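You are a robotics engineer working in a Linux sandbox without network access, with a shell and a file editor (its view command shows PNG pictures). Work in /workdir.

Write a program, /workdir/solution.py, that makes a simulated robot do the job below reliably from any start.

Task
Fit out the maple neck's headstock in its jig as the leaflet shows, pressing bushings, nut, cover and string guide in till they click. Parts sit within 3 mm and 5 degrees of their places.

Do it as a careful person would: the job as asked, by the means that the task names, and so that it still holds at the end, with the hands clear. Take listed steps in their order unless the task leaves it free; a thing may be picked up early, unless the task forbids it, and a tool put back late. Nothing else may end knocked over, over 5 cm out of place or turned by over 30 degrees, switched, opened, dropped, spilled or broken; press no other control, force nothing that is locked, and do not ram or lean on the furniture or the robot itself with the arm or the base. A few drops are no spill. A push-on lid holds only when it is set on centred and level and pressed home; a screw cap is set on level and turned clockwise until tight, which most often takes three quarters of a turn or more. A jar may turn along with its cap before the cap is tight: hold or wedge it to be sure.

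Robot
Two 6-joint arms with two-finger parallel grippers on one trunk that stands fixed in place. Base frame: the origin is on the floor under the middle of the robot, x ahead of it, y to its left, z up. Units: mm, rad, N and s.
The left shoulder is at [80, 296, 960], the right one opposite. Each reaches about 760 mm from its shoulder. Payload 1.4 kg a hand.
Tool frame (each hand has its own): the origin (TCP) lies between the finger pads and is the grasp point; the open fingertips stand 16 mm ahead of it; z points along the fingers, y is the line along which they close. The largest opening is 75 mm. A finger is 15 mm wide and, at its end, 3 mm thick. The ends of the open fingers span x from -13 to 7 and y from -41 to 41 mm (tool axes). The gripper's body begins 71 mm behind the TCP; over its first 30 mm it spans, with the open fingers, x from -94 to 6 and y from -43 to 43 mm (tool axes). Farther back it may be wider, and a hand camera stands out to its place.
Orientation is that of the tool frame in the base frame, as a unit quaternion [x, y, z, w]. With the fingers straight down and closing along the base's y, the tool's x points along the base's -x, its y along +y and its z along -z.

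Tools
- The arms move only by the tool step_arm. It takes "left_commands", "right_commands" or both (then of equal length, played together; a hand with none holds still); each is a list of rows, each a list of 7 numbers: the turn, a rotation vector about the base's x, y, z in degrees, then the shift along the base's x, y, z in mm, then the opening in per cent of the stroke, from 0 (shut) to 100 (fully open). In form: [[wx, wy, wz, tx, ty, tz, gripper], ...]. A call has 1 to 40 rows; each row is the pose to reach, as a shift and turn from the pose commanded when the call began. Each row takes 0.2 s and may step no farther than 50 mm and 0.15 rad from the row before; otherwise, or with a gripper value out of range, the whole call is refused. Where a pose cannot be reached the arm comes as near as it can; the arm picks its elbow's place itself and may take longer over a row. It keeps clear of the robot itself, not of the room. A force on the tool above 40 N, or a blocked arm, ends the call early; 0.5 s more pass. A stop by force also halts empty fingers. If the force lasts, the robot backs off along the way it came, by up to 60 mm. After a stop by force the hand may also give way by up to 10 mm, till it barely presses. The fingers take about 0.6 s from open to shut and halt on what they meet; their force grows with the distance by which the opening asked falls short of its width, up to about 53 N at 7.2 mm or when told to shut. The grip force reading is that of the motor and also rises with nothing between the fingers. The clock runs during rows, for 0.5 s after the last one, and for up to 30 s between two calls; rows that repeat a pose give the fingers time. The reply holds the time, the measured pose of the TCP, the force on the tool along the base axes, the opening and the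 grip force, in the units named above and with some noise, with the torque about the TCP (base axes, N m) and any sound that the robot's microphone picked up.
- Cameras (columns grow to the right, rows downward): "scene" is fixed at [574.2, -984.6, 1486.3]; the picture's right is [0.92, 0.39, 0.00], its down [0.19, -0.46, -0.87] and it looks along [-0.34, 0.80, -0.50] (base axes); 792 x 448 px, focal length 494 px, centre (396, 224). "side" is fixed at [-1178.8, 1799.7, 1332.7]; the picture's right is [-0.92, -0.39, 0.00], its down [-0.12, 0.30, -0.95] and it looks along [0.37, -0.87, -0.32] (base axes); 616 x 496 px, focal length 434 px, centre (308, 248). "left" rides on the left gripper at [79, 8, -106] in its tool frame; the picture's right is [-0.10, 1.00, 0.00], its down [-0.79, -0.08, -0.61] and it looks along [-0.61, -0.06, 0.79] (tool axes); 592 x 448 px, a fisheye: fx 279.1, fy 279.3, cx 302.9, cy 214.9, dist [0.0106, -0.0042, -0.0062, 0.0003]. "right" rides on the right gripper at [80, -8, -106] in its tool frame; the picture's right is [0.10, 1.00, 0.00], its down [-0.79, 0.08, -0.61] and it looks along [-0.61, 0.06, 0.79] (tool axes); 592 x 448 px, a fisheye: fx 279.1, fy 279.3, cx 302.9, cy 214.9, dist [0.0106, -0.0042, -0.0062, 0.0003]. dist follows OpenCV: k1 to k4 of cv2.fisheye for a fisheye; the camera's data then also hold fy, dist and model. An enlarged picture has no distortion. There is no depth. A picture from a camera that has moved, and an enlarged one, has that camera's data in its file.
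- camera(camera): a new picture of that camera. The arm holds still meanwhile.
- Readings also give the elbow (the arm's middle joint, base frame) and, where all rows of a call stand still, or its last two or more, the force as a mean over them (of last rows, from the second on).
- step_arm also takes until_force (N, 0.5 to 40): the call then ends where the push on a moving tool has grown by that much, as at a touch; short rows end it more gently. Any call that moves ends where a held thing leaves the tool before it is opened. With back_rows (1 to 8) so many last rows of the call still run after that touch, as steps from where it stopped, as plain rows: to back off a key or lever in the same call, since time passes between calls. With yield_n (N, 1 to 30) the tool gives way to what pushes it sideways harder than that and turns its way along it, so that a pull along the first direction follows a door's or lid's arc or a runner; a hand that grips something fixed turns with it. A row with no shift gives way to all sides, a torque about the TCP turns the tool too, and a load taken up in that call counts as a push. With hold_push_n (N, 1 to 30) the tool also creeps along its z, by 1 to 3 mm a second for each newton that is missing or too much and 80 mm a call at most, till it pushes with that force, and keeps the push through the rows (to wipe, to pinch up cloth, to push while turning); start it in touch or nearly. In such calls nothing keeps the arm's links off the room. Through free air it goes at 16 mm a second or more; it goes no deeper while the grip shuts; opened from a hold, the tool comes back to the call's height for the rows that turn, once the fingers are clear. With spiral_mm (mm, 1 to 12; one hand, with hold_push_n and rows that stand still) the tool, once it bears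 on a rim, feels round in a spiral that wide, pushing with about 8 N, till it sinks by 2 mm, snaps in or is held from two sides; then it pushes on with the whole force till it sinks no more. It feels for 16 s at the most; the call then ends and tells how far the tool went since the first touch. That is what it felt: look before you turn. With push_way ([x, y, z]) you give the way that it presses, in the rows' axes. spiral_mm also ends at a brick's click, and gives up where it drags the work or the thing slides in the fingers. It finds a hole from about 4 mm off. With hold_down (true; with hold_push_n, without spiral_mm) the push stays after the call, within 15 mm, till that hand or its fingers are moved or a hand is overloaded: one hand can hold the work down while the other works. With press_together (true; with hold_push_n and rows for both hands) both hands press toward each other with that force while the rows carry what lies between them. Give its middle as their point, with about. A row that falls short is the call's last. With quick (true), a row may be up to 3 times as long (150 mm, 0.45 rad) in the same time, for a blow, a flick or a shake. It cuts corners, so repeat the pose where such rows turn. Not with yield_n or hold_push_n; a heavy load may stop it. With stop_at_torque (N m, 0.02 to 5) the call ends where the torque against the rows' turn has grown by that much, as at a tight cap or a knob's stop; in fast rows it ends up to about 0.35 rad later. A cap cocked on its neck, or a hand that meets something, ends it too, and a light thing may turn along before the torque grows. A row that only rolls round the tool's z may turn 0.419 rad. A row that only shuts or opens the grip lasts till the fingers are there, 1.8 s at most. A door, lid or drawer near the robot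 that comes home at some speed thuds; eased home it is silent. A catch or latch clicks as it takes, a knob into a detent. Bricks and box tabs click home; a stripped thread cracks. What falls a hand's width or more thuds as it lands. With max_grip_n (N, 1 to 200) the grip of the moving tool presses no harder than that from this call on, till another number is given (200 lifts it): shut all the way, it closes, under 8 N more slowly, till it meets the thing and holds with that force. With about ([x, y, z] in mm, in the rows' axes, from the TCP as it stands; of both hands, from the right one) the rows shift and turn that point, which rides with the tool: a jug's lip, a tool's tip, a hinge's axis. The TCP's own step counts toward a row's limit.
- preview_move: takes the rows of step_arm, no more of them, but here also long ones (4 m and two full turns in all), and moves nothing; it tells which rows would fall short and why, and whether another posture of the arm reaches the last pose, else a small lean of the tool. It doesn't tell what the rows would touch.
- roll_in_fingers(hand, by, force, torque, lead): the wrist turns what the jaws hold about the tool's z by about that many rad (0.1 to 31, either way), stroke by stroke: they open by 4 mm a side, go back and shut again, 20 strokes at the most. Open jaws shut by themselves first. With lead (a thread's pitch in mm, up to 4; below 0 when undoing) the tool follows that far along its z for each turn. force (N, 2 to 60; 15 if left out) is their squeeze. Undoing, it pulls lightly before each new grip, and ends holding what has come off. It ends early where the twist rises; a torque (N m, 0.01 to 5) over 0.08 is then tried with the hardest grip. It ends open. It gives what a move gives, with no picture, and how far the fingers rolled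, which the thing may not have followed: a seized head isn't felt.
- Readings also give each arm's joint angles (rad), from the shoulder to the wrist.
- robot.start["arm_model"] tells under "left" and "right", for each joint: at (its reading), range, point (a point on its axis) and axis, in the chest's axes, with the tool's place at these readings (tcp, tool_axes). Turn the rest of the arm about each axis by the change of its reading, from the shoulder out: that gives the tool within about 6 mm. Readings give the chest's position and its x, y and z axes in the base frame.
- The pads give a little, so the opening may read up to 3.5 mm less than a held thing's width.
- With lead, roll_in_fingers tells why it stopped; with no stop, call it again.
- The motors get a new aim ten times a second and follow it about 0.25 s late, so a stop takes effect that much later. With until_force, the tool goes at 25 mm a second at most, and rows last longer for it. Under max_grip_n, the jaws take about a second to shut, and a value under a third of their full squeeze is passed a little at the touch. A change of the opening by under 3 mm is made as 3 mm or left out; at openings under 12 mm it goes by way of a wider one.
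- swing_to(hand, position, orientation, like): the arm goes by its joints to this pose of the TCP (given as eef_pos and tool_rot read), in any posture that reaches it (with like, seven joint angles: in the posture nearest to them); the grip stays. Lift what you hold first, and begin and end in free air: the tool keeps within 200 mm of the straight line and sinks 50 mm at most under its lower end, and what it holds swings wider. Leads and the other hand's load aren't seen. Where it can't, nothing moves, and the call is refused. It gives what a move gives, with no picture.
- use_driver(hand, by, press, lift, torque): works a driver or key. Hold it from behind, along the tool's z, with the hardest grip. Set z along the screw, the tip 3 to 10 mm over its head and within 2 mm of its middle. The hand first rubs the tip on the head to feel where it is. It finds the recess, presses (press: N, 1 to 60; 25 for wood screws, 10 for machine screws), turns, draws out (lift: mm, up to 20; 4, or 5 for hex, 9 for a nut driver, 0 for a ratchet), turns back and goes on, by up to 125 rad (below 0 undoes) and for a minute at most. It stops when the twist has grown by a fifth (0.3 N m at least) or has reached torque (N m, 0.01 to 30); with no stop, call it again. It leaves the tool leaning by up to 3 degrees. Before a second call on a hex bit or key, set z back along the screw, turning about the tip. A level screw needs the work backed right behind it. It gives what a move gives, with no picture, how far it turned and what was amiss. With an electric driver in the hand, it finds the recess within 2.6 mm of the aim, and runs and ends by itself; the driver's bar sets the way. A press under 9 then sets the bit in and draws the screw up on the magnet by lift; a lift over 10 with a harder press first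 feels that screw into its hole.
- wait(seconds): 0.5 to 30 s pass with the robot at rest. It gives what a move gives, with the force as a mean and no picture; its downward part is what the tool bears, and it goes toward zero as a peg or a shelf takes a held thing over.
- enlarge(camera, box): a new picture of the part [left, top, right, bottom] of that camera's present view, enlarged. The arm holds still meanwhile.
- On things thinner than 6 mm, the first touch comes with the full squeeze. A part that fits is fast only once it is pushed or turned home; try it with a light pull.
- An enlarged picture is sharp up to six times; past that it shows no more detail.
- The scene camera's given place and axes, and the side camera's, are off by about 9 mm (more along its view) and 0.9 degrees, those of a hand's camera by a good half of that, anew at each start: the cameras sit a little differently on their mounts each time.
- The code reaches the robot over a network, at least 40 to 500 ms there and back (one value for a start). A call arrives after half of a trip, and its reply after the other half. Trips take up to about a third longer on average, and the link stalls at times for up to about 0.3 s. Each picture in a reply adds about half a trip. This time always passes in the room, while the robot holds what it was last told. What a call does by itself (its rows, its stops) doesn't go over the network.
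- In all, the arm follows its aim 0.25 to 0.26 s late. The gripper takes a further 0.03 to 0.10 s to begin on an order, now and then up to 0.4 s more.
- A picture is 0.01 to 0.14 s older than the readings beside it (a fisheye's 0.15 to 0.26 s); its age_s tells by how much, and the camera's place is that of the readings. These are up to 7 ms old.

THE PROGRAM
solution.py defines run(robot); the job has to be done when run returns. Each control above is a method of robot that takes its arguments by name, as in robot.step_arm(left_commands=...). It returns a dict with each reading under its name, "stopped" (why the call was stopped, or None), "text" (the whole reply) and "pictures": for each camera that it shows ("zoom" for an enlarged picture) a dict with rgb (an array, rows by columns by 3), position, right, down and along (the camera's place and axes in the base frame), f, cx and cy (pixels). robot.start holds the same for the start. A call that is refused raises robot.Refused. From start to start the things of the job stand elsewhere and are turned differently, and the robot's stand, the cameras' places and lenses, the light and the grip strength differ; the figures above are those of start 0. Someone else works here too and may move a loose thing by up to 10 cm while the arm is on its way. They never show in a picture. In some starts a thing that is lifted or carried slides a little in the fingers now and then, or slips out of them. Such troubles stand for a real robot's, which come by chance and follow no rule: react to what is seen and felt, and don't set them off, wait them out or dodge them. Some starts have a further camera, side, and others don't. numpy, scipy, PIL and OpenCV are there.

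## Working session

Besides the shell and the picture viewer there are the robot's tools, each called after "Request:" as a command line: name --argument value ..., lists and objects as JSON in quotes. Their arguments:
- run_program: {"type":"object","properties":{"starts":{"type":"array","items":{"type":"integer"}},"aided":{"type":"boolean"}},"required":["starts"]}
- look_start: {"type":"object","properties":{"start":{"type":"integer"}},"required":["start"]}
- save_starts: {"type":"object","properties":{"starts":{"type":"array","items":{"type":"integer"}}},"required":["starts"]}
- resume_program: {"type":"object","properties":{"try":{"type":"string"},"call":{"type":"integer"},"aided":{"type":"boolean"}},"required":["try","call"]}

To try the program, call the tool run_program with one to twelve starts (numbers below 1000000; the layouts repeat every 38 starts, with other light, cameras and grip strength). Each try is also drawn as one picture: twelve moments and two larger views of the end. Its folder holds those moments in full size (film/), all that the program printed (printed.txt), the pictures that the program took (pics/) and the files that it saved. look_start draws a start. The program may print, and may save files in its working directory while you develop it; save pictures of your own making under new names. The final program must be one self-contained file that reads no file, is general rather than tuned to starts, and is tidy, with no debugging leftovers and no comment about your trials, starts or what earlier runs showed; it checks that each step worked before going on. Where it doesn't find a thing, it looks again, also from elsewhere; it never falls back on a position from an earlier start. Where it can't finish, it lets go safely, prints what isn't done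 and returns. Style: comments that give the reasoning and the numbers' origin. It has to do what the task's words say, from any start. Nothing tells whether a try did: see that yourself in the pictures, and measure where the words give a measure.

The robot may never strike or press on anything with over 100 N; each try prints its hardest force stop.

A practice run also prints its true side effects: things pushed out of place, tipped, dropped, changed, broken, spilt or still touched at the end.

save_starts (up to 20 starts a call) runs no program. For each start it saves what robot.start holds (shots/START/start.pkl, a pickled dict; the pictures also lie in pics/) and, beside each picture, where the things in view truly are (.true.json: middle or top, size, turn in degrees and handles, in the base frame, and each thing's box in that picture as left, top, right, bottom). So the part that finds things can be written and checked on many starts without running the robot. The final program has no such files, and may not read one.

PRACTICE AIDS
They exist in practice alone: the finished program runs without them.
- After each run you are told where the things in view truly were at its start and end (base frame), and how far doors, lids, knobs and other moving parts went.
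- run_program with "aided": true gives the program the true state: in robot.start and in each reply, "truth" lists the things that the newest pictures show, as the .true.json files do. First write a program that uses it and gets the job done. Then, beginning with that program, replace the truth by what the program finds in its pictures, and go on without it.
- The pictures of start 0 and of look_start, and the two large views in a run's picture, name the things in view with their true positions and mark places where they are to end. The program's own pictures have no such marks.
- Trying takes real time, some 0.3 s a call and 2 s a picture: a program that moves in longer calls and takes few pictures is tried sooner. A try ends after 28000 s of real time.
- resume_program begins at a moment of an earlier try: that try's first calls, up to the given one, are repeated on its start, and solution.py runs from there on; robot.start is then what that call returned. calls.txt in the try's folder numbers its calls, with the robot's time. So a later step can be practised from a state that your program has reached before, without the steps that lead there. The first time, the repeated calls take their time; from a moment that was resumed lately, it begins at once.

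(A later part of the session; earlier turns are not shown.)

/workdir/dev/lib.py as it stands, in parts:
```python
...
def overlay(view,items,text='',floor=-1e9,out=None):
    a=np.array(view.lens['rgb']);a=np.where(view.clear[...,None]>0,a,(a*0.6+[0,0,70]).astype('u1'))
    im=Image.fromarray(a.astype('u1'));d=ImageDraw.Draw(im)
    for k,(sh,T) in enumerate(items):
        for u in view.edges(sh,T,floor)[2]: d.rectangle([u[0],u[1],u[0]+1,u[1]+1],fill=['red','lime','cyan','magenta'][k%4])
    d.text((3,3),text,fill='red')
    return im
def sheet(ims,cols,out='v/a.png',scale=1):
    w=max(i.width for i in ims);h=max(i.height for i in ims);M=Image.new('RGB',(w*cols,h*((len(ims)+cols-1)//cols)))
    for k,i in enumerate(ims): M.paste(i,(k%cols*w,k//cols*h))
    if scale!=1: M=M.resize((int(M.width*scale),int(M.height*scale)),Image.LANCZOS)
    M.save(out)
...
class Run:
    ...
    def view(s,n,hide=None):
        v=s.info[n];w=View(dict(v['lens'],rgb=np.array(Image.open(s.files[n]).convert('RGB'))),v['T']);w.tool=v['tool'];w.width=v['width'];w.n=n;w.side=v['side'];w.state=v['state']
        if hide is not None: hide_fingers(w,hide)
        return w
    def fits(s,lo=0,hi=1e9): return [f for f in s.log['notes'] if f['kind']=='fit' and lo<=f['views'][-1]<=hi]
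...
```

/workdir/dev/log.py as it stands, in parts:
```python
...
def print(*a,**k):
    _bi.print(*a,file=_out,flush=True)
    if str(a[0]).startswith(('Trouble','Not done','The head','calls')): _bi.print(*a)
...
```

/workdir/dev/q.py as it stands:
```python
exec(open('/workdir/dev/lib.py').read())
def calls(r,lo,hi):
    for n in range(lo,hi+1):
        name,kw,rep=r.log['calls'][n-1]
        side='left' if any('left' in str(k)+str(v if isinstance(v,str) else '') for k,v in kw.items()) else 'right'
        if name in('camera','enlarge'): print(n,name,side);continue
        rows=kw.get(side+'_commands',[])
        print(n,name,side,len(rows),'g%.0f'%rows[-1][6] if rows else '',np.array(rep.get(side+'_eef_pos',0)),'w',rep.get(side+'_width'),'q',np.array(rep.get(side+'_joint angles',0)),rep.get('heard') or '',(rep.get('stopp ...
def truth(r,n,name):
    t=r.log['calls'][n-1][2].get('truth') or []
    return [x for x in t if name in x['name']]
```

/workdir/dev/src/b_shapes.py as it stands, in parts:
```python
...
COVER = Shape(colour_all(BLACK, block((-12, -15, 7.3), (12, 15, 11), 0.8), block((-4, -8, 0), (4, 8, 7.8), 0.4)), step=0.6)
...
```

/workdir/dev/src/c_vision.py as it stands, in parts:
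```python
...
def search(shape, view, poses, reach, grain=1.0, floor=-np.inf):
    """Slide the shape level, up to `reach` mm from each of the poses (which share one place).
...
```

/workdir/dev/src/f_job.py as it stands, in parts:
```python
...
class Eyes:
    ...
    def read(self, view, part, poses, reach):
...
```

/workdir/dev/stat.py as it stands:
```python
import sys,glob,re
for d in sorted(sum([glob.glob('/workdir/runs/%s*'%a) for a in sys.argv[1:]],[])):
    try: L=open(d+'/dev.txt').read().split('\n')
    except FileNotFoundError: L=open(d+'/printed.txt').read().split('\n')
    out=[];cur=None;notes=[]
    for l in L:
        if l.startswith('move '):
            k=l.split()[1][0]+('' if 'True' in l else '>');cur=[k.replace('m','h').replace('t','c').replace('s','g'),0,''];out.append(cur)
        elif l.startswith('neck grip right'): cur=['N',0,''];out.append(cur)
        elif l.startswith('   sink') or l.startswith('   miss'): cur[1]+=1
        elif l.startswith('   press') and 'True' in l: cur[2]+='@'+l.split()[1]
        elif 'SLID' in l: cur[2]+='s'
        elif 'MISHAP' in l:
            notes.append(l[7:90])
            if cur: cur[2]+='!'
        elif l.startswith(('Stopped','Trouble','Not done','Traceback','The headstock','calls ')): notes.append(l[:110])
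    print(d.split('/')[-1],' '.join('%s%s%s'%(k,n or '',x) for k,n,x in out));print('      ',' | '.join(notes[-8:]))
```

Request:
run_program --starts '[4,5,8,10,41,38]' --aided true

```text
start 4: the program ran to its end; ended at 2626 s after 1202 calls; force stops 0; side effects: none; picture: runs/049_start4/film.png
truly, at the start (base frame, mm): fretted maple neck middle [380.0, 52.0, 753.0], turned -90.0 degrees; gold machine head middle [493.0, 11.0, 760.0], turned 142.0 degrees; gold machine head middle [469.0, -43.0, 760.0], turned -100.0 degrees; gold machine head middle [463.0, -97.0, 760.0], turned -88.0 degrees; gold machine head middle [312.0, -87.0, 760.0], turned 175.0 degrees; gold machine head middle [419.0, -328.0, 760.0], turned 145.0 degrees; gold machine head middle [474.0, -198.0, 760.0], turned 96.0 degrees; gold bushing middle [483.0, 404.0, 757.0], turned -85.0 degrees; gold bushing middle [476.0, 371.0, 757.0], turned -101.0 degrees; gold bushing middle [483.0, 320.0, 757.0], turned -92.0 degrees; gold bushing middle [475.0, 289.0, 757.0], turned -90.0 degrees; gold bushing middle [487.0, 255.0, 757.0], turned -93.0 degrees; gold bushing middle [475.0, 215.0, 757.0], turned -90.0 degrees; truss rod cover middle [475.0, 165.0, 753.0], turned -90.0 degrees; silver string guide middle [475.0, 123.0, 753.0], turned -90.0 degrees; white string nut middle [475.0, 87.0, 757.0], turned -90.0 degrees
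truly, at the end (base frame, mm): fretted maple neck middle [575.0, 52.0, 784.0], turned -90.0 degrees; gold machine head middle [541.0, -241.0, 777.0], turned 90.0 degrees; gold machine head middle [609.0, -203.0, 777.0], turned -90.0 degrees; gold machine head middle [609.0, -165.0, 777.0], turned -90.0 degrees; gold machine head middle [541.0, -203.0, 777.0], turned 90.0 degrees; gold machine head middle [609.0, -241.0, 777.0], turned -90.0 degrees; gold machine head middle [541.0, -165.0, 777.0], turned 90.0 degrees; gold bushing middle [596.0, -165.0, 783.0], turned 166.0 degrees; gold bushing middle [554.0, -241.0, 783.0], turned 125.0 degrees; gold bushing middle [554.0, -165.0, 783.0], turned -150.0 degrees; gold bushing middle [596.0, -241.0, 783.0], turned 150.0 degrees; gold bushing middle [554.0, -203.0, 783.0], turned -109.0 degrees; gold bushing middle [596.0, -203.0, 783.0], turned -165.0 degrees; truss rod cover middle [474.0, 176.0, 767.0], turned -91.0 degrees; silver string guide middle [475.0, 123.0, 753.0], turned -90.0 degrees; white string nut middle [575.0, -88.0, 797.0], turned -90.0 degrees
Trouble with the truss rod cover: the truss rod cover is no longer where it was.
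Trouble with the truss rod cover: the truss rod cover is not well in the fingers.
Trouble with the truss rod cover: the truss rod cover is no longer where it was.
Trouble with the truss rod cover: the truss rod cover is no longer where it was.
Not done: the truss rod cover, the string guide
calls 1202 pics 358 real 1617 s cpu 532 s

start 5: the program ran to its end; ended at 1276 s after 729 calls; force stops 0; side effects: none; picture: runs/049_start5/film.png
truly, at the start (base frame, mm): fretted maple neck middle [307.0, 2.0, 753.0], turned -90.0 degrees; gold machine head middle [445.0, -334.0, 760.0], turned -18.0 degrees; gold machine head middle [453.0, -18.0, 760.0], turned 96.0 degrees; gold machine head middle [395.0, -259.0, 760.0], turned -86.0 degrees; gold machine head middle [392.0, -187.0, 760.0], turned 165.0 degrees; gold machine head middle [401.0, -122.0, 760.0], turned -62.0 degrees; gold machine head middle [469.0, -120.0, 760.0], turned -167.0 degrees; gold bushing middle [430.0, 362.0, 757.0], turned -78.0 degrees; gold bushing middle [430.0, 326.0, 757.0], turned -86.0 degrees; gold bushing middle [418.0, 292.0, 757.0], turned -94.0 degrees; gold bushing middle [418.0, 246.0, 757.0], turned -94.0 degrees; gold bushing middle [419.0, 209.0, 757.0], turned -96.0 degrees; gold bushing middle [415.0, 155.0, 757.0], turned -96.0 degrees; truss rod cover middle [425.0, 115.0, 753.0], turned -90.0 degrees; silver string guide middle [425.0, 73.0, 753.0], turned -90.0 degrees; white string nut middle [425.0, 37.0, 757.0], turned -90.0 degrees
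truly, at the end (base frame, mm): fretted maple neck middle [524.0, 3.0, 784.0], turned -90.0 degrees; gold machine head middle [559.0, -291.0, 777.0], turned -90.0 degrees; gold machine head middle [491.0, -253.0, 777.0], turned 90.0 degrees; gold machine head middle [559.0, -253.0, 777.0], turned -90.0 degrees; gold machine head middle [491.0, -215.0, 777.0], turned 90.0 degrees; gold machine head middle [559.0, -215.0, 777.0], turned -90.0 degrees; gold machine head middle [491.0, -291.0, 777.0], turned 90.0 degrees; gold bushing middle [503.0, -214.0, 783.0], turned 162.0 degrees; gold bushing middle [504.0, -252.0, 783.0], turned 141.0 degrees; gold bushing middle [504.0, -290.0, 783.0], turned -82.0 degrees; gold bushing middle [546.0, -290.0, 783.0], turned -95.0 degrees; gold bushing middle [546.0, -252.0, 783.0], turned -143.0 degrees; gold bushing middle [545.0, -214.0, 783.0], turned -110.0 degrees; truss rod cover middle [524.0, -176.0, 783.0], turned -88.0 degrees; silver string guide middle [524.0, -233.0, 786.0], turned -119.0 degrees; white string nut middle [524.0, -138.0, 797.0], turned -90.0 degrees
The headstock is fitted out.
calls 729 pics 153 real 747 s cpu 84 s

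start 8: the program ran to its end; ended at 1360 s after 769 calls; force stops 0; side effects: none; picture: runs/049_start8/film.png
truly, at the start (base frame, mm): fretted maple neck middle [273.0, -46.0, 753.0], turned -90.0 degrees; gold machine head middle [366.0, -180.0, 760.0], turned -64.0 degrees; gold machine head middle [350.0, -118.0, 760.0], turned -170.0 degrees; gold machine head middle [296.0, -419.0, 760.0], turned 89.0 degrees; gold machine head middle [363.0, -255.0, 760.0], turned -81.0 degrees; gold machine head middle [373.0, -324.0, 760.0], turned -87.0 degrees; gold machine head middle [515.0, -427.0, 760.0], turned 115.0 degrees; gold bushing middle [385.0, 303.0, 757.0], turned -98.0 degrees; gold bushing middle [364.0, 261.0, 757.0], turned -93.0 degrees; gold bushing middle [375.0, 226.0, 757.0], turned -90.0 degrees; gold bushing middle [363.0, 193.0, 757.0], turned -85.0 degrees; gold bushing middle [383.0, 149.0, 757.0], turned -78.0 degrees; gold bushing middle [375.0, 115.0, 757.0], turned -90.0 degrees; truss rod cover middle [375.0, 65.0, 753.0], turned -90.0 degrees; silver string guide middle [375.0, 23.0, 753.0], turned -90.0 degrees; white string nut middle [375.0, -13.0, 757.0], turned -90.0 degrees
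truly, at the end (base frame, mm): fretted maple neck middle [474.0, -47.0, 784.0], turned -90.0 degrees; gold machine head middle [509.0, -303.0, 777.0], turned -90.0 degrees; gold machine head middle [441.0, -341.0, 777.0], turned 90.0 degrees; gold machine head middle [441.0, -265.0, 777.0], turned 90.0 degrees; gold machine head middle [509.0, -265.0, 777.0], turned -90.0 degrees; gold machine head middle [509.0, -341.0, 777.0], turned -90.0 degrees; gold machine head middle [441.0, -303.0, 777.0], turned 90.0 degrees; gold bushing middle [453.0, -302.0, 783.0], turned 141.0 degrees; gold bushing middle [453.0, -340.0, 783.0], turned 162.0 degrees; gold bushing middle [453.0, -264.0, 783.0], turned -105.0 degrees; gold bushing middle [495.0, -340.0, 783.0], turned -114.0 degrees; gold bushing middle [495.0, -302.0, 783.0], turned -94.0 degrees; gold bushing middle [495.0, -264.0, 783.0], turned -106.0 degrees; truss rod cover middle [474.0, -226.0, 783.0], turned -90.0 degrees; silver string guide middle [474.0, -283.0, 786.0], turned -135.0 degrees; white string nut middle [474.0, -188.0, 797.0], turned -90.0 degrees
The headstock is fitted out.
calls 769 pics 148 real 812 s cpu 73 s

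start 10: the program ran to its end; ended at 1422 s after 749 calls; force stops 0; side effects: none; picture: runs/049_start10/film.png
truly, at the start (base frame, mm): fretted maple neck middle [378.0, -29.0, 753.0], turned -91.0 degrees; gold machine head middle [512.0, 14.0, 760.0], turned -173.0 degrees; gold machine head middle [463.0, 9.0, 760.0], turned 148.0 degrees; gold machine head middle [480.0, -121.0, 760.0], turned -121.0 degrees; gold machine head middle [479.0, -189.0, 760.0], turned 140.0 degrees; gold machine head middle [465.0, -55.0, 760.0], turned 98.0 degrees; gold machine head middle [601.0, -330.0, 760.0], turned -103.0 degrees; gold bushing middle [475.0, 414.0, 757.0], turned -94.0 degrees; gold bushing middle [488.0, 381.0, 757.0], turned -86.0 degrees; gold bushing middle [472.0, 339.0, 757.0], turned -87.0 degrees; gold bushing middle [483.0, 301.0, 757.0], turned -82.0 degrees; gold bushing middle [469.0, 257.0, 757.0], turned -84.0 degrees; gold bushing middle [486.0, 220.0, 757.0], turned -89.0 degrees; truss rod cover middle [475.0, 165.0, 753.0], turned -90.0 degrees; silver string guide middle [475.0, 123.0, 753.0], turned -90.0 degrees; white string nut middle [475.0, 87.0, 757.0], turned -90.0 degrees
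truly, at the end (base frame, mm): fretted maple neck middle [575.0, 52.0, 784.0], turned -90.0 degrees; gold machine head middle [541.0, -241.0, 777.0], turned 90.0 degrees; gold machine head middle [541.0, -203.0, 777.0], turned 90.0 degrees; gold machine head middle [609.0, -203.0, 777.0], turned -90.0 degrees; gold machine head middle [609.0, -241.0, 777.0], turned -90.0 degrees; gold machine head middle [541.0, -165.0, 777.0], turned 90.0 degrees; gold machine head middle [609.0, -165.0, 777.0], turned -90.0 degrees; gold bushing middle [554.0, -165.0, 783.0], turned 173.0 degrees; gold bushing middle [596.0, -241.0, 783.0], turned 141.0 degrees; gold bushing middle [554.0, -241.0, 783.0], turned -55.0 degrees; gold bushing middle [596.0, -165.0, 783.0], turned -168.0 degrees; truss rod cover middle [580.0, -130.0, 791.0], turned -88.0 degrees; silver string guide middle [475.0, 123.0, 753.0], turned -90.0 degrees; white string nut middle [575.0, -88.0, 797.0], turned -90.0 degrees; black lead middle [390.0, -445.0, 743.0]; black plug middle [370.0, -539.0, 746.0], turned 127.0 degrees
Trouble with the truss rod cover: no truss rod cover is to be found where the hands can take it.
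Trouble with the truss rod cover: no truss rod cover is to be found where the hands can take it.
Trouble with the truss rod cover: no truss rod cover is to be found where the hands can take it.
Trouble with the truss rod cover: no truss rod cover is to be found where the hands can take it.
Not done: the truss rod cover, the string guide
calls 749 pics 154 real 831 s cpu 126 s

start 41: the program ran to its end; ended at 1281 s after 727 calls; force stops 0; side effects: none; picture: runs/049_start41/film.png
truly, at the start (base frame, mm): fretted maple neck middle [415.0, 17.0, 753.0], turned -91.0 degrees; gold machine head middle [540.0, -34.0, 760.0], turned -6.0 degrees; gold machine head middle [502.0, -92.0, 760.0], turned -88.0 degrees; gold machine head middle [507.0, -155.0, 760.0], turned -99.0 degrees; gold machine head middle [531.0, -198.0, 760.0], turned -89.0 degrees; gold machine head middle [550.0, -254.0, 760.0], turned -53.0 degrees; gold machine head middle [515.0, -380.0, 760.0], turned 90.0 degrees; gold bushing middle [512.0, 363.0, 757.0], turned -92.0 degrees; gold bushing middle [523.0, 327.0, 757.0], turned -98.0 degrees; gold bushing middle [530.0, 295.0, 757.0], turned -95.0 degrees; gold bushing middle [525.0, 239.0, 757.0], turned -89.0 degrees; gold bushing middle [514.0, 202.0, 757.0], turned -95.0 degrees; gold bushing middle [533.0, 168.0, 757.0], turned -83.0 degrees; truss rod cover middle [525.0, 115.0, 753.0], turned -90.0 degrees; white string nut middle [525.0, 37.0, 757.0], turned -90.0 degrees; black lead middle [440.0, -495.0, 743.0]
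truly, at the end (base frame, mm): fretted maple neck middle [624.0, 3.0, 784.0], turned -90.0 degrees; gold machine head middle [591.0, -290.0, 777.0], turned 90.0 degrees; gold machine head middle [659.0, -290.0, 777.0], turned -90.0 degrees; gold machine head middle [659.0, -252.0, 777.0], turned -90.0 degrees; gold machine head middle [659.0, -214.0, 777.0], turned -90.0 degrees; gold machine head middle [591.0, -252.0, 777.0], turned 90.0 degrees; gold machine head middle [591.0, -214.0, 777.0], turned 90.0 degrees; gold bushing middle [603.0, -214.0, 783.0], turned -150.0 degrees; gold bushing middle [603.0, -252.0, 783.0], turned 111.0 degrees; gold bushing middle [603.0, -290.0, 783.0], turned -112.0 degrees; gold bushing middle [645.0, -252.0, 783.0], turned -179.0 degrees; gold bushing middle [645.0, -214.0, 783.0], turned -154.0 degrees; gold bushing middle [645.0, -290.0, 783.0], turned 173.0 degrees; truss rod cover middle [624.0, -176.0, 783.0], turned -91.0 degrees; silver string guide middle [624.0, -233.0, 786.0], turned -135.0 degrees; white string nut middle [624.0, -137.0, 797.0], turned -90.0 degrees
The headstock is fitted out.
calls 727 pics 145 real 748 s cpu 82 s

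start 38: the program ran to its end; ended at 1794 s after 1021 calls; force stops 0; side effects: none; picture: runs/049_start38/film.png
truly, at the start (base frame, mm): fretted maple neck middle [406.0, 137.0, 753.0], turned -90.0 degrees; gold machine head middle [500.0, 94.0, 760.0], turned -75.0 degrees; gold machine head middle [508.0, 4.0, 760.0], turned -113.0 degrees; gold machine head middle [575.0, -28.0, 760.0], turned 179.0 degrees; gold machine head middle [534.0, -140.0, 760.0], turned -105.0 degrees; gold machine head middle [704.0, -242.0, 760.0], turned -175.0 degrees; gold machine head middle [530.0, -186.0, 760.0], turned 97.0 degrees; gold bushing middle [537.0, 444.0, 757.0], turned -85.0 degrees; gold bushing middle [525.0, 413.0, 757.0], turned -90.0 degrees; gold bushing middle [525.0, 376.0, 757.0], turned -90.0 degrees; gold bushing middle [535.0, 343.0, 757.0], turned -84.0 degrees; gold bushing middle [523.0, 311.0, 757.0], turned -77.0 degrees; gold bushing middle [514.0, 262.0, 757.0], turned -92.0 degrees; truss rod cover middle [525.0, 215.0, 753.0], turned -90.0 degrees; silver string guide middle [525.0, 173.0, 753.0], turned -90.0 degrees; black lead middle [440.0, -395.0, 743.0]
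truly, at the end (base frame, mm): fretted maple neck middle [625.0, 103.0, 784.0], turned -90.0 degrees; gold machine head middle [659.0, -152.0, 777.0], turned -90.0 degrees; gold machine head middle [659.0, -190.0, 777.0], turned -90.0 degrees; gold machine head middle [591.0, -152.0, 777.0], turned 90.0 degrees; gold machine head middle [659.0, -114.0, 777.0], turned -90.0 degrees; gold machine head middle [591.0, -190.0, 777.0], turned 90.0 degrees; gold machine head middle [591.0, -114.0, 777.0], turned 90.0 degrees; gold bushing middle [604.0, -152.0, 783.0], turned -154.0 degrees; gold bushing middle [646.0, -114.0, 783.0], turned -167.0 degrees; gold bushing middle [646.0, -190.0, 783.0], turned 165.0 degrees; gold bushing middle [604.0, -114.0, 783.0], turned -176.0 degrees; gold bushing middle [604.0, -190.0, 783.0], turned -105.0 degrees; gold bushing middle [646.0, -152.0, 783.0], turned -168.0 degrees; truss rod cover middle [625.0, -76.0, 783.0], turned -90.0 degrees; silver string guide middle [625.0, -133.0, 786.0], turned -121.0 degrees; white string nut middle [625.0, -37.0, 797.0], turned -90.0 degrees
The headstock is fitted out.
calls 1021 pics 175 real 1082 s cpu 118 s
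```

```bash
cd /workdir; python3 dev/stat.py 049; grep -n "checkpoint 5" runs/049_start4/dev.txt runs/049_start10/dev.txt; sed -n '/checkpoint 5/,$p' runs/049_start4/dev.txt | cut -c1-190 | head -70
```

```text
049_start10 h1 h1 h1 h1 h1 h2 N4 b> b2@19 b> b2@19 b> b1@19 b> b2@25 b> b1@19 b> b1@19 n2@19 c1!
       Trouble with the truss rod cover: no truss rod cover is to be found where the hands can take it. | Traceback (most recent call last): | Trouble with the truss rod cover: no truss rod cover is to be found where the hands can take it. | Traceback (most recent call last): | Trouble with the truss rod cover: no truss rod cover is to be found where the hands can take it. | Traceback (most recent call last): | Not done: the truss rod cover, the string guide | calls 749 pics 154 real 831 s cpu 126 s
049_start38 h1 h1 h1 h1 h1 h2 N1 b> b6ss@25 b> b1@19 b> b1@19 b> b1@19 b> b1@19 b> b1@25 n4s! n7! n1! n3@14 c> c2@19 g2@14
       the nut stands out at one side | the nut does not go in | the nut stands out at one side | The headstock is fitted out. | calls 1021 pics 175 real 1082 s cpu 118 s
049_start4 h1 h1 h1 h1 h1s h1 N2 b> b2@30 b> b2@25 b>! b> b2@19 b> b1@19 b> b1@19 b> b2@25 n1@19 c! c> c> c>! c>! c>! c>! c>! c> c>! c> c>! c>! c>! c> c>! c> c> c>! c>! c> c>! c> c>! c> c> c> c> c> c>! c>! c>! c> c>! c> c>! c>! c> c>! c> c>! c>! c>! c> c>! c> c>! c>! c>! c> c>! c>! c>! c>! c> c>!
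       the truss rod cover is no longer where it was | the truss rod cover is no longer where it was | the truss rod cover is no longer where it was | the truss rod cover is no longer where it was | Trouble with the truss rod cover: the truss rod cover is no longer where it was. | Traceback (most recent call last): | Not done: the truss rod cover, the string guide | calls 1202 pics 358 real 1617 s cpu 532 s
049_start41 h1s h1s h1 h1 h1 h1 N3 b> b1@19 b> b1@19 b> b1@19 b> b1@19 b> b1@25 b> b1@19 n2! n1@14 c2@19 g1@14
       the nut stands out at one side | The headstock is fitted out. | calls 727 pics 145 real 748 s cpu 82 s
049_start5 h1 h1 h1 h1 h1 h1 N2 b1@19 b> b1@25 b> b1@19 b> b1@19 b> b! b1@25 b> b3@19 n2@14 c3s@14 g1@14
       the bushing is no longer where it was | The headstock is fitted out. | calls 729 pics 153 real 747 s cpu 84 s
049_start8 h1 h1 h1 h1 h1 h1 N3 b1@25 b1@25 b7@25 b7! b1@19 b> b1@25 b> b2@19 n2@14 c1@14 g2@14
       the bushing does not go in | The headstock is fitted out. | calls 769 pics 148 real 812 s cpu 73 s
runs/049_start4/dev.txt:440:== checkpoint 5 call 652
runs/049_start10/dev.txt:446:== checkpoint 5 call 680
== checkpoint 5 call 652
move truss rod cover [480.08 152.91 747.75  -0.04  -0.    -1.53] cost 4.40 right [ 571.94 -141.92  776.62    0.17    0.05   -1.35] True tilt 50 lean 0
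   see truss rod cover [468.82 153.05 747.71  -0.05  -0.    -1.96] 0.38 162
MISHAP the truss rod cover is no longer where it was
scan left [480.08 152.91 740.  ] 10
   hint [480.08 152.91 757.78] [([477.0, 154.0, 757.0], 0, 0.98), ([476.0, 155.0, 759.0], 23, 0.88)]
   inspect truss rod cover [ 480.53  151.52  763.     -2.08 -179.9    -0.03] [ 481.19  153.71  763.01   -2.2  -179.88    0.  ] lean 180 0.99 1.00
move truss rod cover [ 480.53  151.52  763.     -2.08 -179.9    -0.03] cost 13.76 right [360.14 -73.35 753.65  86.58 -75.53  66.53] False tilt 130 lean 180
   see truss rod cover [ 485.81  152.85  763.11   -2.36 -179.81   -0.04] 0.60 167
move truss rod cover [ 485.81  152.85  763.11   -2.36 -179.81   -0.04] cost 13.76 left [365.33   3.3  754.39  84.67  35.94  35.95] False tilt 140 lean 180
   see truss rod cover [ 480.32  153.38  763.11   -2.03 -179.8    -0.04] 1.00 185
move truss rod cover [ 480.32  153.38  763.11   -2.03 -179.8    -0.04] cost 13.75 right [360.14 -73.35 753.64  86.5  -75.46  66.59] False tilt 130 lean 180
   see truss rod cover [ 484.12  152.94  763.19   -2.22 -179.75   -0.07] 0.64 166
   land 5 [ 1.15 -0.71  1.  ] [-1.01 -1.52 -2.65]
   grip [-1.52 -0.67  0.26] 28.7
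MISHAP the truss rod cover is not well in the fingers
scan left [483.39 153.36 740.  ] 10
   hint [483.39 153.36 757.78] [([477.0, 154.0, 757.0], 0, 0.98), ([481.0, 154.0, 758.0], 180, 1.0)]
   inspect truss rod cover [ 480.95  152.18  763.   -179.97    2.29    0.15] [481.81 154.15 763.01 179.98  -2.36  -0.17] lean 180 0.99 1.00
move truss rod cover [ 480.95  152.18  763.   -179.97    2.29    0.15] cost 13.76 right [360.14 -73.35 753.65  73.53  84.29 -56.52] False tilt 130 lean 180
   see truss rod cover [ 484.75  153.52  763.12 -179.94    2.5     0.26] 0.67 159
   land 6 [ 1.97 -0.33 -0.  ] [-1.68 -2.8  -3.5 ]
   grip [-1.26 -0.28  1.52] 28.3
MISHAP the truss rod cover is not well in the fingers
scan left [484.14 152.99 740.  ] 10
   hint [484.14 152.99 757.78] [([477.0, 154.0, 757.0], 0, 0.98), ([481.0, 153.0, 758.0], 180, 1.0)]
   inspect truss rod cover [ 480.52  151.29  763.     -1.92 -179.91    0.  ] [ 481.32  153.58  763.01   -2.01 -179.89    0.04] lean 180 1.00 0.99
move truss rod cover [ 480.52  151.29  763.     -1.92 -179.91    0.  ] cost 13.76 right [360.14 -73.35 753.65  86.6  -75.52  66.54] False tilt 130 lean 180
   see truss rod cover [ 483.83  152.71  763.09   -2.14 -179.86   -0.02] 0.64 166
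   land 5 [-1.01 -0.58 -1.17] [-0.56 -2.16 -3.5 ]
   grip [ 1.53 -0.62 -0.03] 28.3
MISHAP the truss rod cover is not well in the fingers
scan left [484.85 152.97 740.  ] 10
   hint [484.85 152.97 757.78] [([477.0, 154.0, 757.0], 0, 0.97), ([480.0, 154.0, 758.0], 180, 1.0)]
   inspect truss rod cover [ 480.7   151.88  763.     -1.29 -179.91   -0.02] [ 481.47  153.89  763.01   -1.43 -179.9     0.01] lean 180 1.00 1.00
move truss rod cover [ 480.7   151.88  763.     -1.29 -179.91   -0.02] cost 13.76 right [360.14 -73.35 753.65  86.59 -75.52  66.54] False tilt 130 lean 180
   see truss rod cover [ 484.25  153.45  763.09   -1.61 -179.83   -0.07] 0.67 158
   land 5 [-1.42 -0.01 -0.83] [-1.12 -2.73 -3.03]
   grip [ 1.54 -0.05 -0.57] 0.0
MISHAP the truss rod cover is not well in the fingers
scan left [486.39 146.12 740.  ] 10
   hint [486.39 146.12 757.78] [([476.0, 154.0, 757.0], 0, 0.96), ([480.0, 154.0, 758.0], 180, 1.0)]
   inspect truss rod cover [ 480.16  151.51  763.     -2.37 -179.9    -0.02] [ 481.03  153.91  763.     -2.39 -179.88    0.02] lean 180 0.99 1.00
move truss rod cover [ 480.16  151.51  763.     -2.37 -179.9    -0.02] cost 13.76 right [360.14 -73.35 753.65  86.58 -75.52  66.54] False tilt 130 lean 180
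   see truss rod cover [ 483.75  152.54  763.09   -2.97 -179.81   -0.07] 0.65 159
   land 7 [-0.24 -1.16 -0.58] [-1.04 -1.71 -2.04]
   grip [ 0.57 -1.17  0.21] 2.8
MISHAP the truss rod cover is not well in the fingers
scan left [488.67 162.06 740.  ] 10
   hint [488.67 162.06 757.78] [([478.0, 164.0, 766.0], 90, 0.61), ([486.0, 158.0, 757.0], 7, 0.39)]
   hint [523.67 162.06 746.  ] [([503.0, 182.0, 746.0], 180, 0.24), ([503.0, 158.0, 745.0], 0, 0.27)]
   hint [506.17 192.38 746.  ] [([477.0, 171.0, 761.0], 40, 0.43), ([480.0, 180.0, 758.0], 38, 0.29)]
   hint [471.17 192.38 757.78] [([477.0, 171.0, 761.0], 40, 0.44), ([479.0, 172.0, 758.0], 180, 0.28)]
   hint [453.67 162.06 746.  ] [([463.0, 159.0, 758.0], 9, 0.43), ([446.0, 163.0, 746.0], 180, 0.36)]
   hint [471.17 131.75 757.78] [([481.0, 152.0, 758.0], 180, 0.39), ([474.0, 152.0, 765.0], 94, 0.41)]
   hint [506.17 131.75 746.  ] [([480.0, 152.0, 758.0], 180, 0.37), ([485.0, 152.0, 764.0], 88, 0.38)]
   hint [483.67 167.06 752.  ] [([477.0, 165.0, 766.0], 89, 0.6), ([485.0, 159.0, 757.0], 7, 0.41)]
   hint [644.67 297.06 752.  ] [([591.0, 275.0, 803.0], 180, 0.9), ([655.0, 285.0, 746.0], 180, 0.84)]
   inspect truss rod cover [ 595.04  260.34  808.   -179.76    3.21    0.36] [ 595.53  258.6   808.01 -179.59    2.89    0.17] lean 180 0.88 0.91
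move truss rod cover [ 595.04  260.34  808.   -179.76    3.21    0.36] cost 14.49 left [361.89  10.41 755.   -77.04  99.15  44.57] False tilt 130 lean 180
   see truss rod cover [ 585.92  259.86  807.97 -179.69    2.04    0.35] 0.69 150
move truss rod cover [ 585.92  259.86  807.97 -179.69    2.04    0.35] cost 14.49 left [361.89  10.41 755.01 -76.99  99.17  44.48] False tilt 130 lean 180
   see truss rod cover [ 584.93  259.98  807.94 -179.65    2.09    0.35] 0.64 157
   land 6 [ 0.16 -0.5  -1.32] [-1.42 -0.81 -1.15]
   grip [ 0.9  -0.49  0.98] 0.0
MISHAP the truss rod cover is not well in the fingers
scan left [583.52 260.25 740.  ] 10
   hint [583.52 260.25 803.34] [([592.0, 259.0, 803.0], 180, 0.92), ([588.0, 260.0, 810.0], 89, 0.69)]
   inspect truss rod cover [ 594.72  259.89  808.   -179.76    3.03    0.28] [ 594.76  258.55  808.02 -179.53    2.49    0.13] lean 180 0.91 0.93
move truss rod cover [ 594.72  259.89  808.   -179.76    3.03    0.28] cost 14.49 left [361.89  10.41 755.   -77.07  99.19  44.54] False tilt 130 lean 180
```

```bash
cd /workdir; sed -n '/checkpoint 5/,$p' runs/049_start10/dev.txt | cut -c1-190 | head -70
```

```text
== checkpoint 5 call 680
move truss rod cover [466.21 167.48 747.79  -0.02   0.01  -0.35] cost 4.49 right [ 566.53 -124.73  777.16    0.07   -0.1     0.3 ] True tilt 50 lean 0
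   see truss rod cover [464.66 167.17 747.62  -0.07  -0.31  -0.4 ] 0.88 160
   land 2 [-0.65 -0.11 -1.18] [-2.12 -1.42 -3.5 ]
   grip [ 1.32 -0.13  0.25] 28.9
   held [-4.05  0.29 -0.1   0.02 -2.13 -1.14] 0.53 129
   base [-1.13  0.5   0.01 -0.24  0.    0.12] 0.99 68
   land 1 [ 1.34 -0.56  0.65] [0. 0. 0.]
   land   [-3.46  2.7   1.36] [ 8.27  8.55 -0.1 ]
   touch  [-2.7   3.18 -2.12] [ 7.94  8.61 -0.25]
   slide  [-2.42  2.04 -2.85] [8.73 8.93 0.73]
   right  [ 1.15 -3.95 -2.98] [-0.31  0.21 -0.39]
   sink   [ 0.53 -2.06 -4.54] [-0.06  0.17 -0.19]
   line [ 0.26  0.32 -0.28  0.03  0.12 -0.04] 1.00 18
   see truss rod cover [ 571.96 -127.39  779.17    0.09   -0.11    1.09] 0.32 187
   land 1 [ 0.79 -0.6  -1.07] [0. 0. 0.]
   press 9 [-1.33  0.65  2.36] False tilt 20
   press 14 [-2.04  0.43  0.8 ] False tilt 20
   press 19 [-2.19  0.4  -0.47] False tilt 20
   press 25 [-4.44  0.33 -3.81] False tilt 20
   #708 stopped in row 2 (right hand): the arm was blocked (hand on something outside); the commanded pose is now the measured one
   press 30 [-1.1   0.54  4.53] False tilt 20
   line [ 0.86  0.09 -0.03  0.03  0.05 -0.03] 1.00 18
   see truss rod cover [ 573.54 -126.8   780.06    2.65   -7.57    1.57] 0.46 186
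MISHAP the truss rod cover does not stand in its hole
   see truss rod cover [ 577.11 -126.48  780.26   -0.79  -13.83    2.96] 0.95 146
scan right [ 566.53 -124.73  740.  ] 10
   hint [ 603.53 -123.73  752.  ] [([573.0, -127.0, 789.0], 14, 1.0), ([575.0, -126.0, 792.0], 168, 1.0)]
   inspect truss rod cover [ 573.31 -126.48  785.53   26.68   -5.06 -176.85] [ 573.95 -126.55  785.3    29.28   -0.94 -174.79] lean 17 0.88 1.00
Trouble with the truss rod cover: no truss rod cover is to be found where the hands can take it.
Traceback (most recent call last):
  File "solution.py", line 2133, in run
    steps[0][1]()
    ~~~~~~~~~~~^^
  File "solution.py", line 2124, in <lambda>
    ('the truss rod cover', lambda: self.fit_on_neck(COVERS)),
                                    ~~~~~~~~~~~~~~~~^^^^^^^^
  File "solution.py", line 2095, in fit_on_neck
    self.fill(kind, self.bench.neck, seats, np.mean(seats, 0)[:3, 3])
    ~~~~~~~~~^^^^^^^^^^^^^^^^^^^^^^^^^^^^^^^^^^^^^^^^^^^^^^^^^^^^^^^^
  File "solution.py", line 2069, in fill
    self.install(kind, base, seat)
    ~~~~~~~~~~~~^^^^^^^^^^^^^^^^^^
  File "solution.py", line 1770, in install
    if self.carry_out(*self.plan(kind, base.T @ seat), base):
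                       ~~~~~~~~~^^^^^^^^^^^^^^^^^^^^^
  File "solution.py", line 1733, in plan
    raise Hopeless(f'no {kind.name} is to be found where the hands can take it')
<run_path>.Hopeless: no truss rod cover is to be found where the hands can take it
scan right [ 566.53 -124.73  740.  ] 10
   hint [ 601.53 -122.73  752.  ] [([571.0, -126.0, 790.0], 14, 0.99), ([575.0, -126.0, 792.0], 168, 1.0)]
   inspect truss rod cover [ 574.38 -126.37  785.27   29.32   -0.94 -174.81] [ 573.25 -126.41  785.45   26.73   -4.97 -176.74] lean 19 1.00 0.87
Trouble with the truss rod cover: no truss rod cover is to be found where the hands can take it.
Traceback (most recent call last):
  File "solution.py", line 2133, in run
    steps[0][1]()
    ~~~~~~~~~~~^^
  File "solution.py", line 2124, in <lambda>
    ('the truss rod cover', lambda: self.fit_on_neck(COVERS)),
                                    ~~~~~~~~~~~~~~~~^^^^^^^^
  File "solution.py", line 2095, in fit_on_neck
    self.fill(kind, self.bench.neck, seats, np.mean(seats, 0)[:3, 3])
    ~~~~~~~~~^^^^^^^^^^^^^^^^^^^^^^^^^^^^^^^^^^^^^^^^^^^^^^^^^^^^^^^^
  File "solution.py", line 2069, in fill
    self.install(kind, base, seat)
    ~~~~~~~~~~~~^^^^^^^^^^^^^^^^^^
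  File "solution.py", line 1770, in install
    if self.carry_out(*self.plan(kind, base.T @ seat), base):
                       ~~~~~~~~~^^^^^^^^^^^^^^^^^^^^^
  File "solution.py", line 1733, in plan
```

```bash
cd /workdir; cat > dev/t.py <<'E'
exec(open('/workdir/dev/q.py').read())
ims=[]
for d,lo,k in (('runs/049_start4',652,2),('runs/049_start10',680,6)):
    r=Run(d)
    for n in [n for n in r.info if n>lo][:k]:
        fs=[f for f in r.fits(n,n) if f['shape']=='COVER']
        f=fs[-1] if len(fs)<4 else fs[1] if fs else None
        ims.append(overlay(r.view(n,1.5),[(COVER,f['T'])] if f else [],'%s %d %.2f'%(d[-7:],n,f['support'] if f else 0)) if fs else overlay(r.view(n,1.5),[],str(n)))
sheet(ims,4,scale=.75)
E
sed -i 's/f=fs\[-1\] if len(fs)<4 else fs\[1\] if fs else None/f=None if not fs else fs[-1] if len(fs)<4 else fs[1]/' dev/t.py; python3 dev/t.py
```

```text
(no output)
```

View /workdir/v/a.png

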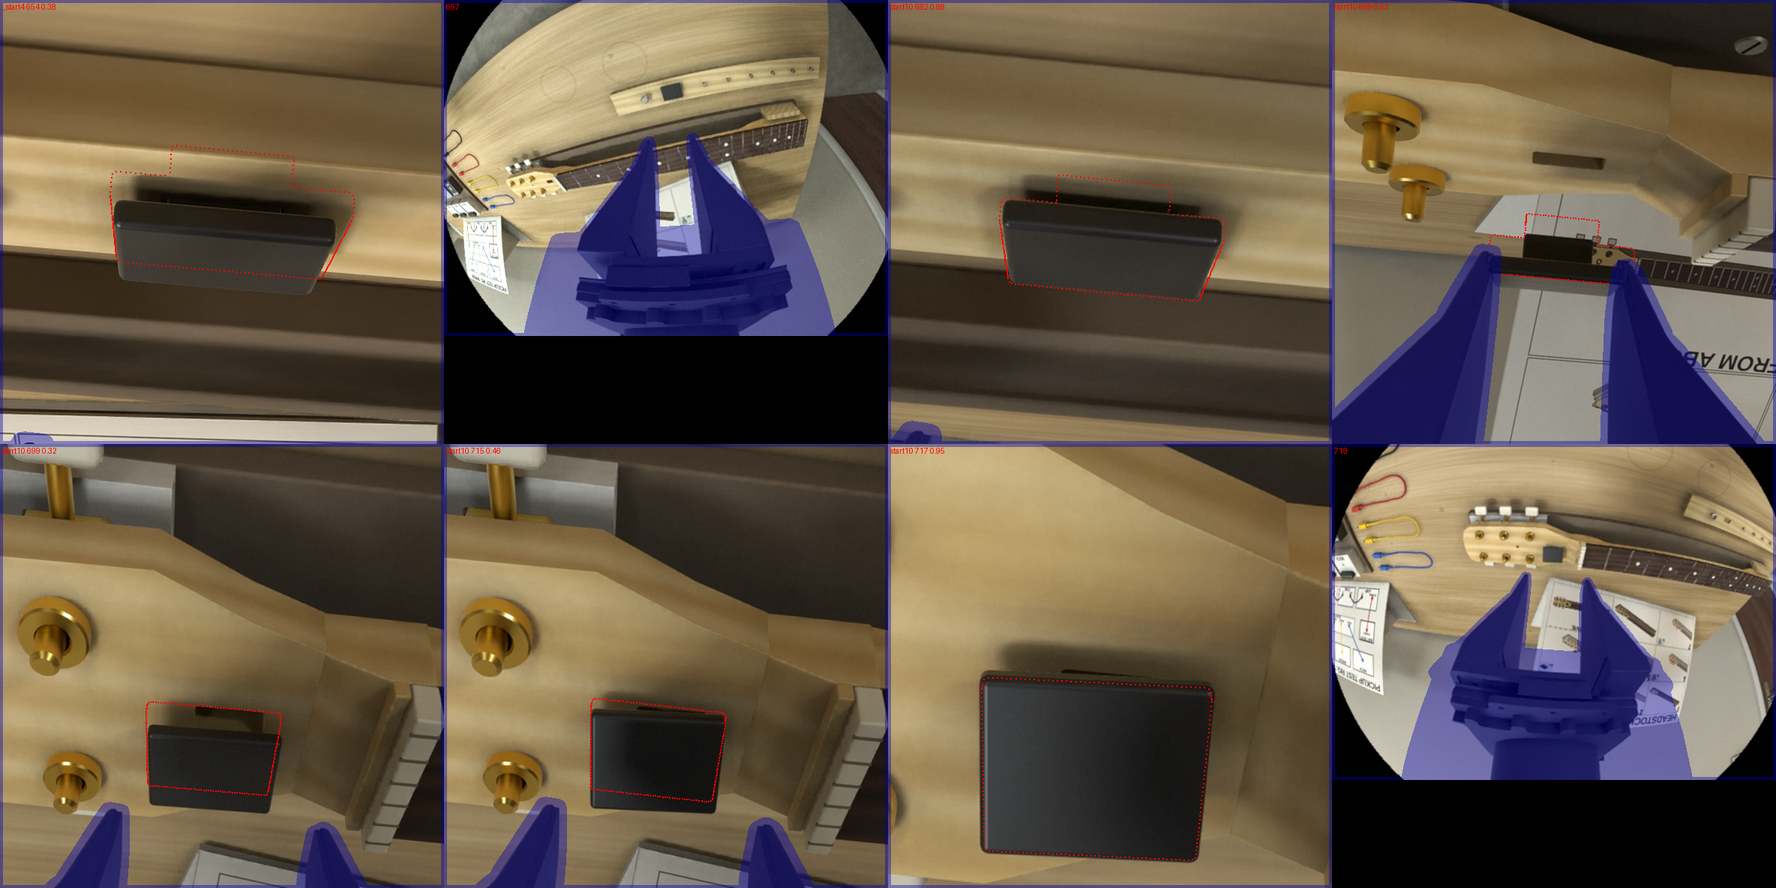

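```bash
cd /workdir; cat > dev/tilts.py <<'E'
import glob,re,sys,collections,numpy as np
rows=collections.defaultdict(list)
for d in sorted(sum([glob.glob('/workdir/runs/%s*'%a) for a in sys.argv[1:]],[])):
    cur=None
    for l in open(d+'/dev.txt'):
        if l.startswith('move '):
            m=re.search(r'(True|False) tilt (\d+)',l);cur=None
            if m and m[1]=='True': cur=[l.split()[1],int(m[2]),0,1,d.split('/')[-1]];rows[cur[0],cur[1]].append(cur)
        elif cur and l.startswith('   sink'): cur[2]+=1
        elif cur and l.startswith('   held'): cur[3]=min(cur[3],float(l.split()[-2]))
for k in sorted(rows):
    r=[c for c in rows[k] if c[2]]
    if r: print(k,len(r),'tries %.2f'%np.mean([c[2] for c in r]),'max',max(c[2] for c in r),'held min %.2f mean %.2f'%(min(c[3] for c in r),np.mean([c[3] for c in r])))
E
python3 dev/tilts.py 044 047 049; sed -n '/checkpoint 4/,/checkpoint 5/p' runs/049_start38/dev.txt | cut -c1-150 | grep -v "land [0-9]\|touch\|right  " | head -60
```

```text
('bushing', 5) 36 tries 1.17 max 3 held min 0.72 mean 0.88
('bushing', 10) 12 tries 1.17 max 2 held min 0.93 mean 0.98
('bushing', 15) 7 tries 1.14 max 2 held min 0.93 mean 0.97
('bushing', 20) 37 tries 1.35 max 2 held min 0.89 mean 0.98
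('bushing', 25) 16 tries 1.06 max 2 held min 0.94 mean 0.97
('bushing', 30) 38 tries 1.45 max 7 held min 0.50 mean 0.95
('bushing', 35) 11 tries 2.64 max 7 held min 0.52 mean 0.85
('bushing', 40) 2 tries 2.00 max 3 held min 0.82 mean 0.89
('machine', 5) 45 tries 1.07 max 4 held min 0.76 mean 0.88
('machine', 10) 27 tries 1.00 max 1 held min 0.66 mean 0.92
('machine', 15) 14 tries 1.00 max 1 held min 0.74 mean 0.88
('machine', 20) 28 tries 1.04 max 2 held min 0.65 mean 0.85
('machine', 25) 21 tries 1.14 max 2 held min 0.23 mean 0.78
('machine', 30) 29 tries 1.00 max 1 held min 0.64 mean 0.82
('machine', 35) 13 tries 1.00 max 1 held min 0.75 mean 0.82
('machine', 50) 2 tries 1.50 max 2 held min 0.77 mean 0.78
('nut', 5) 2 tries 2.00 max 2 held min 0.96 mean 0.98
('nut', 10) 6 tries 1.33 max 2 held min 0.96 mean 0.99
('nut', 15) 1 tries 2.00 max 2 held min 0.99 mean 0.99
('nut', 20) 1 tries 3.00 max 3 held min 0.85 mean 0.85
('nut', 25) 2 tries 2.00 max 2 held min 0.89 mean 0.95
('nut', 30) 7 tries 1.71 max 3 held min 0.86 mean 0.92
('nut', 35) 1 tries 2.00 max 2 held min 0.69 mean 0.69
('nut', 40) 4 tries 3.00 max 7 held min 0.65 mean 0.83
('nut', 50) 2 tries 2.50 max 4 held min 0.49 mean 0.69
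('string', 5) 2 tries 1.50 max 2 held min 0.73 mean 0.82
('string', 10) 3 tries 2.33 max 3 held min 0.83 mean 0.88
('string', 15) 4 tries 2.00 max 4 held min 0.82 mean 0.86
('string', 20) 1 tries 1.00 max 1 held min 0.86 mean 0.86
('string', 25) 3 tries 1.00 max 1 held min 0.89 mean 0.90
('string', 30) 2 tries 1.50 max 2 held min 0.82 mean 0.90
('string', 35) 1 tries 2.00 max 2 held min 0.86 mean 0.86
('string', 40) 1 tries 1.00 max 1 held min 0.52 mean 0.52
('string', 45) 2 tries 1.50 max 2 held min 0.75 mean 0.81
('truss', 10) 1 tries 1.00 max 1 held min 1.00 mean 1.00
('truss', 15) 4 tries 1.00 max 1 held min 0.89 mean 0.97
('truss', 25) 4 tries 1.25 max 2 held min 0.91 mean 0.98
('truss', 30) 4 tries 1.50 max 3 held min 0.58 mean 0.81
('truss', 35) 4 tries 1.25 max 2 held min 0.90 mean 0.96
('truss', 40) 1 tries 1.00 max 1 held min 0.97 mean 0.97
('truss', 45) 1 tries 2.00 max 2 held min 0.97 mean 0.97
('truss', 50) 1 tries 1.00 max 1 held min 0.53 mean 0.53
== checkpoint 4 call 658
move nut [508.91 143.81 751.99   0.05   0.26   0.97] cost 2.69 right [611.35 -28.59 791.65   0.03  -0.05   0.9 ] True tilt 50 lean 0
   see nut [506.1  144.24 751.99   0.07   0.21   1.04] 0.95 182
   grip [-0.54 -0.2   0.44] 4.8
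   held [-0.5   0.6  -0.01 -0.27 -1.89 -0.57] 0.53 98
   base [-1.13 -0.9  -0.29  0.05 -0.2  -0.09] 0.99 79
   land   [-0.47 -2.35  2.22] [-4.9   0.23  0.06]
   slide  [-1.77  2.16 -5.44] [-4.8   0.41  0.14]
   sink   [-1.82  0.9  -5.05] [0.23 0.45 0.16]
   held [-0.07  0.03  0.01  0.1  -0.36 -0.18] 0.49 95
   base [-1.14 -0.38 -0.35  0.06 -0.14 -0.02] 0.99 79
   land   [ 0.88 -1.82  2.92] [-4.72  0.07 -0.18]
   slide  [-0.52 -0.17 -3.67] [-5.23  0.16 -0.02]
   sink   [-2.39  0.36 -5.31] [0.16 0.38 0.19]
   held [-0.73  0.01 -0.01 -0.15  2.59  0.87] 0.57 98
   base [-0.7  -0.3  -0.36  0.1  -0.23 -0.05] 0.99 79
   land   [-1.2  -1.68  2.15] [-4.8   0.05  0.11]
   slide  [-4.21  1.14 -5.08] [-5.24  0.89  0.1 ]
   sink   [-4.22  0.33 -6.78] [-0.25  0.88  0.36]
   held [ 4.6  -0.17  0.04  1.13  1.51  0.56] 0.72 94
   SLID [ 0.05 -0.31  0.84 -0.01  4.13  1.55] 0.86 92
   base [-0.82 -0.32 -0.6   0.09 -0.28 -0.09] 0.96 80
   land   [ 0.08 -1.54  3.27] [-4.65  0.2  -0.01]
   slide  [-1.9   0.53 -2.99] [-5.42  0.58  0.47]
   sink   [-2.54 -0.03 -5.95] [-0.56  0.65  0.64]
   line [-0.78 -0.15  0.32 -0.01  0.01  0.12] 1.00 70
   see nut [616.79 -28.92 793.64   0.13  -0.09   0.5 ] 0.62 250
MISHAP the nut stands out at one side
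   see nut [612.06 -28.72 793.61   0.13   0.1    0.61] 0.83 250
move nut [612.06 -28.72 793.61   0.13   0.1    0.61] cost 1.56 right [611.35 -28.59 791.65   0.03  -0.05   0.9 ] True tilt 40 lean 0
   see nut [610.44 -28.73 793.55   0.13   0.46   0.79] 0.63 250
   grip [1.22 0.75 0.42] 4.8
   held [ 1.01 -0.36 -0.04  3.75 -3.89 -0.19] 0.89 99
   base [-0.08  0.02 -0.64  0.06 -0.11  0.05] 1.00 78
   land   [-0.47 -2.51  3.13] [-4.45 -0.56 -0.05]
   slide  [1.48 2.2  0.66] [-4.43 -0.67 -0.11]
   sink   [-2.39 -0.12 -1.76] [0.18 0.52 0.04]
   held [-0.26 -0.11 -0.03 -0.43 -2.46 -0.34] 0.92 98
   base [ 0.68  0.93  0.23  0.15 -0.06  0.  ] 1.00 76
   land   [-0.64 -2.17  2.13] [-4.33 -2.15  0.56]
   slide  [-1.69  0.18  0.63] [-4.   -2.01  0.17]
   sink   [1.01 1.33 0.05] [-0.03 -0.65 -0.15]
   held [-0.05  0.13 -0.23 -0.12  1.69  0.64] 0.93 107
   base [-0.77 -1.52 -0.23 -0.07 -0.    0.08] 0.21 77
   land   [ 0.15 -2.51  2.45] [-4.54 -0.62  0.17]
   slide  [-2.02  3.29 -1.68] [-4.63 -0.75  0.46]
   sink   [-4.85  0.29 -3.86] [-0.17  0.97  0.11]
   held [ 0.38  0.07 -0.19 -0.11  0.62  0.04] 0.93 106
   base [ 1.69  0.97  1.03  0.08 -0.06  0.08] 1.00 77
   land   [ 0.56 -2.7   2.  ] [-4.93 -1.17  0.17]
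   slide  [-1.97  3.1  -0.74] [-3.92 -0.51  0.55]
   sink   [-5.81 -0.91 -4.42] [-0.43  1.01  0.18]
   held [ 0.19  0.03 -0.2   0.45  0.99  0.03] 0.89 109
   base [ 0.61  0.86  0.16  0.03 -0.07  0.06] 1.00 78
   land   [-0.19 -1.17  2.26] [-4.96 -0.14  0.17]
   slide  [ -5.42   1.02 -10.34] [-5.23  1.    0.24]
   sink   [-5.11 -1.16 -3.47] [-0.54  0.88  0.08]
   held [ 0.4   0.04 -0.16 -0.07  0.53 -0.  ] 0.88 110
   base [-0.16  0.26  0.09  0.04  0.02 -0.07] 1.00 79
   land   [-0.28 -2.17  0.95] [-5.08  0.15  0.22]
```

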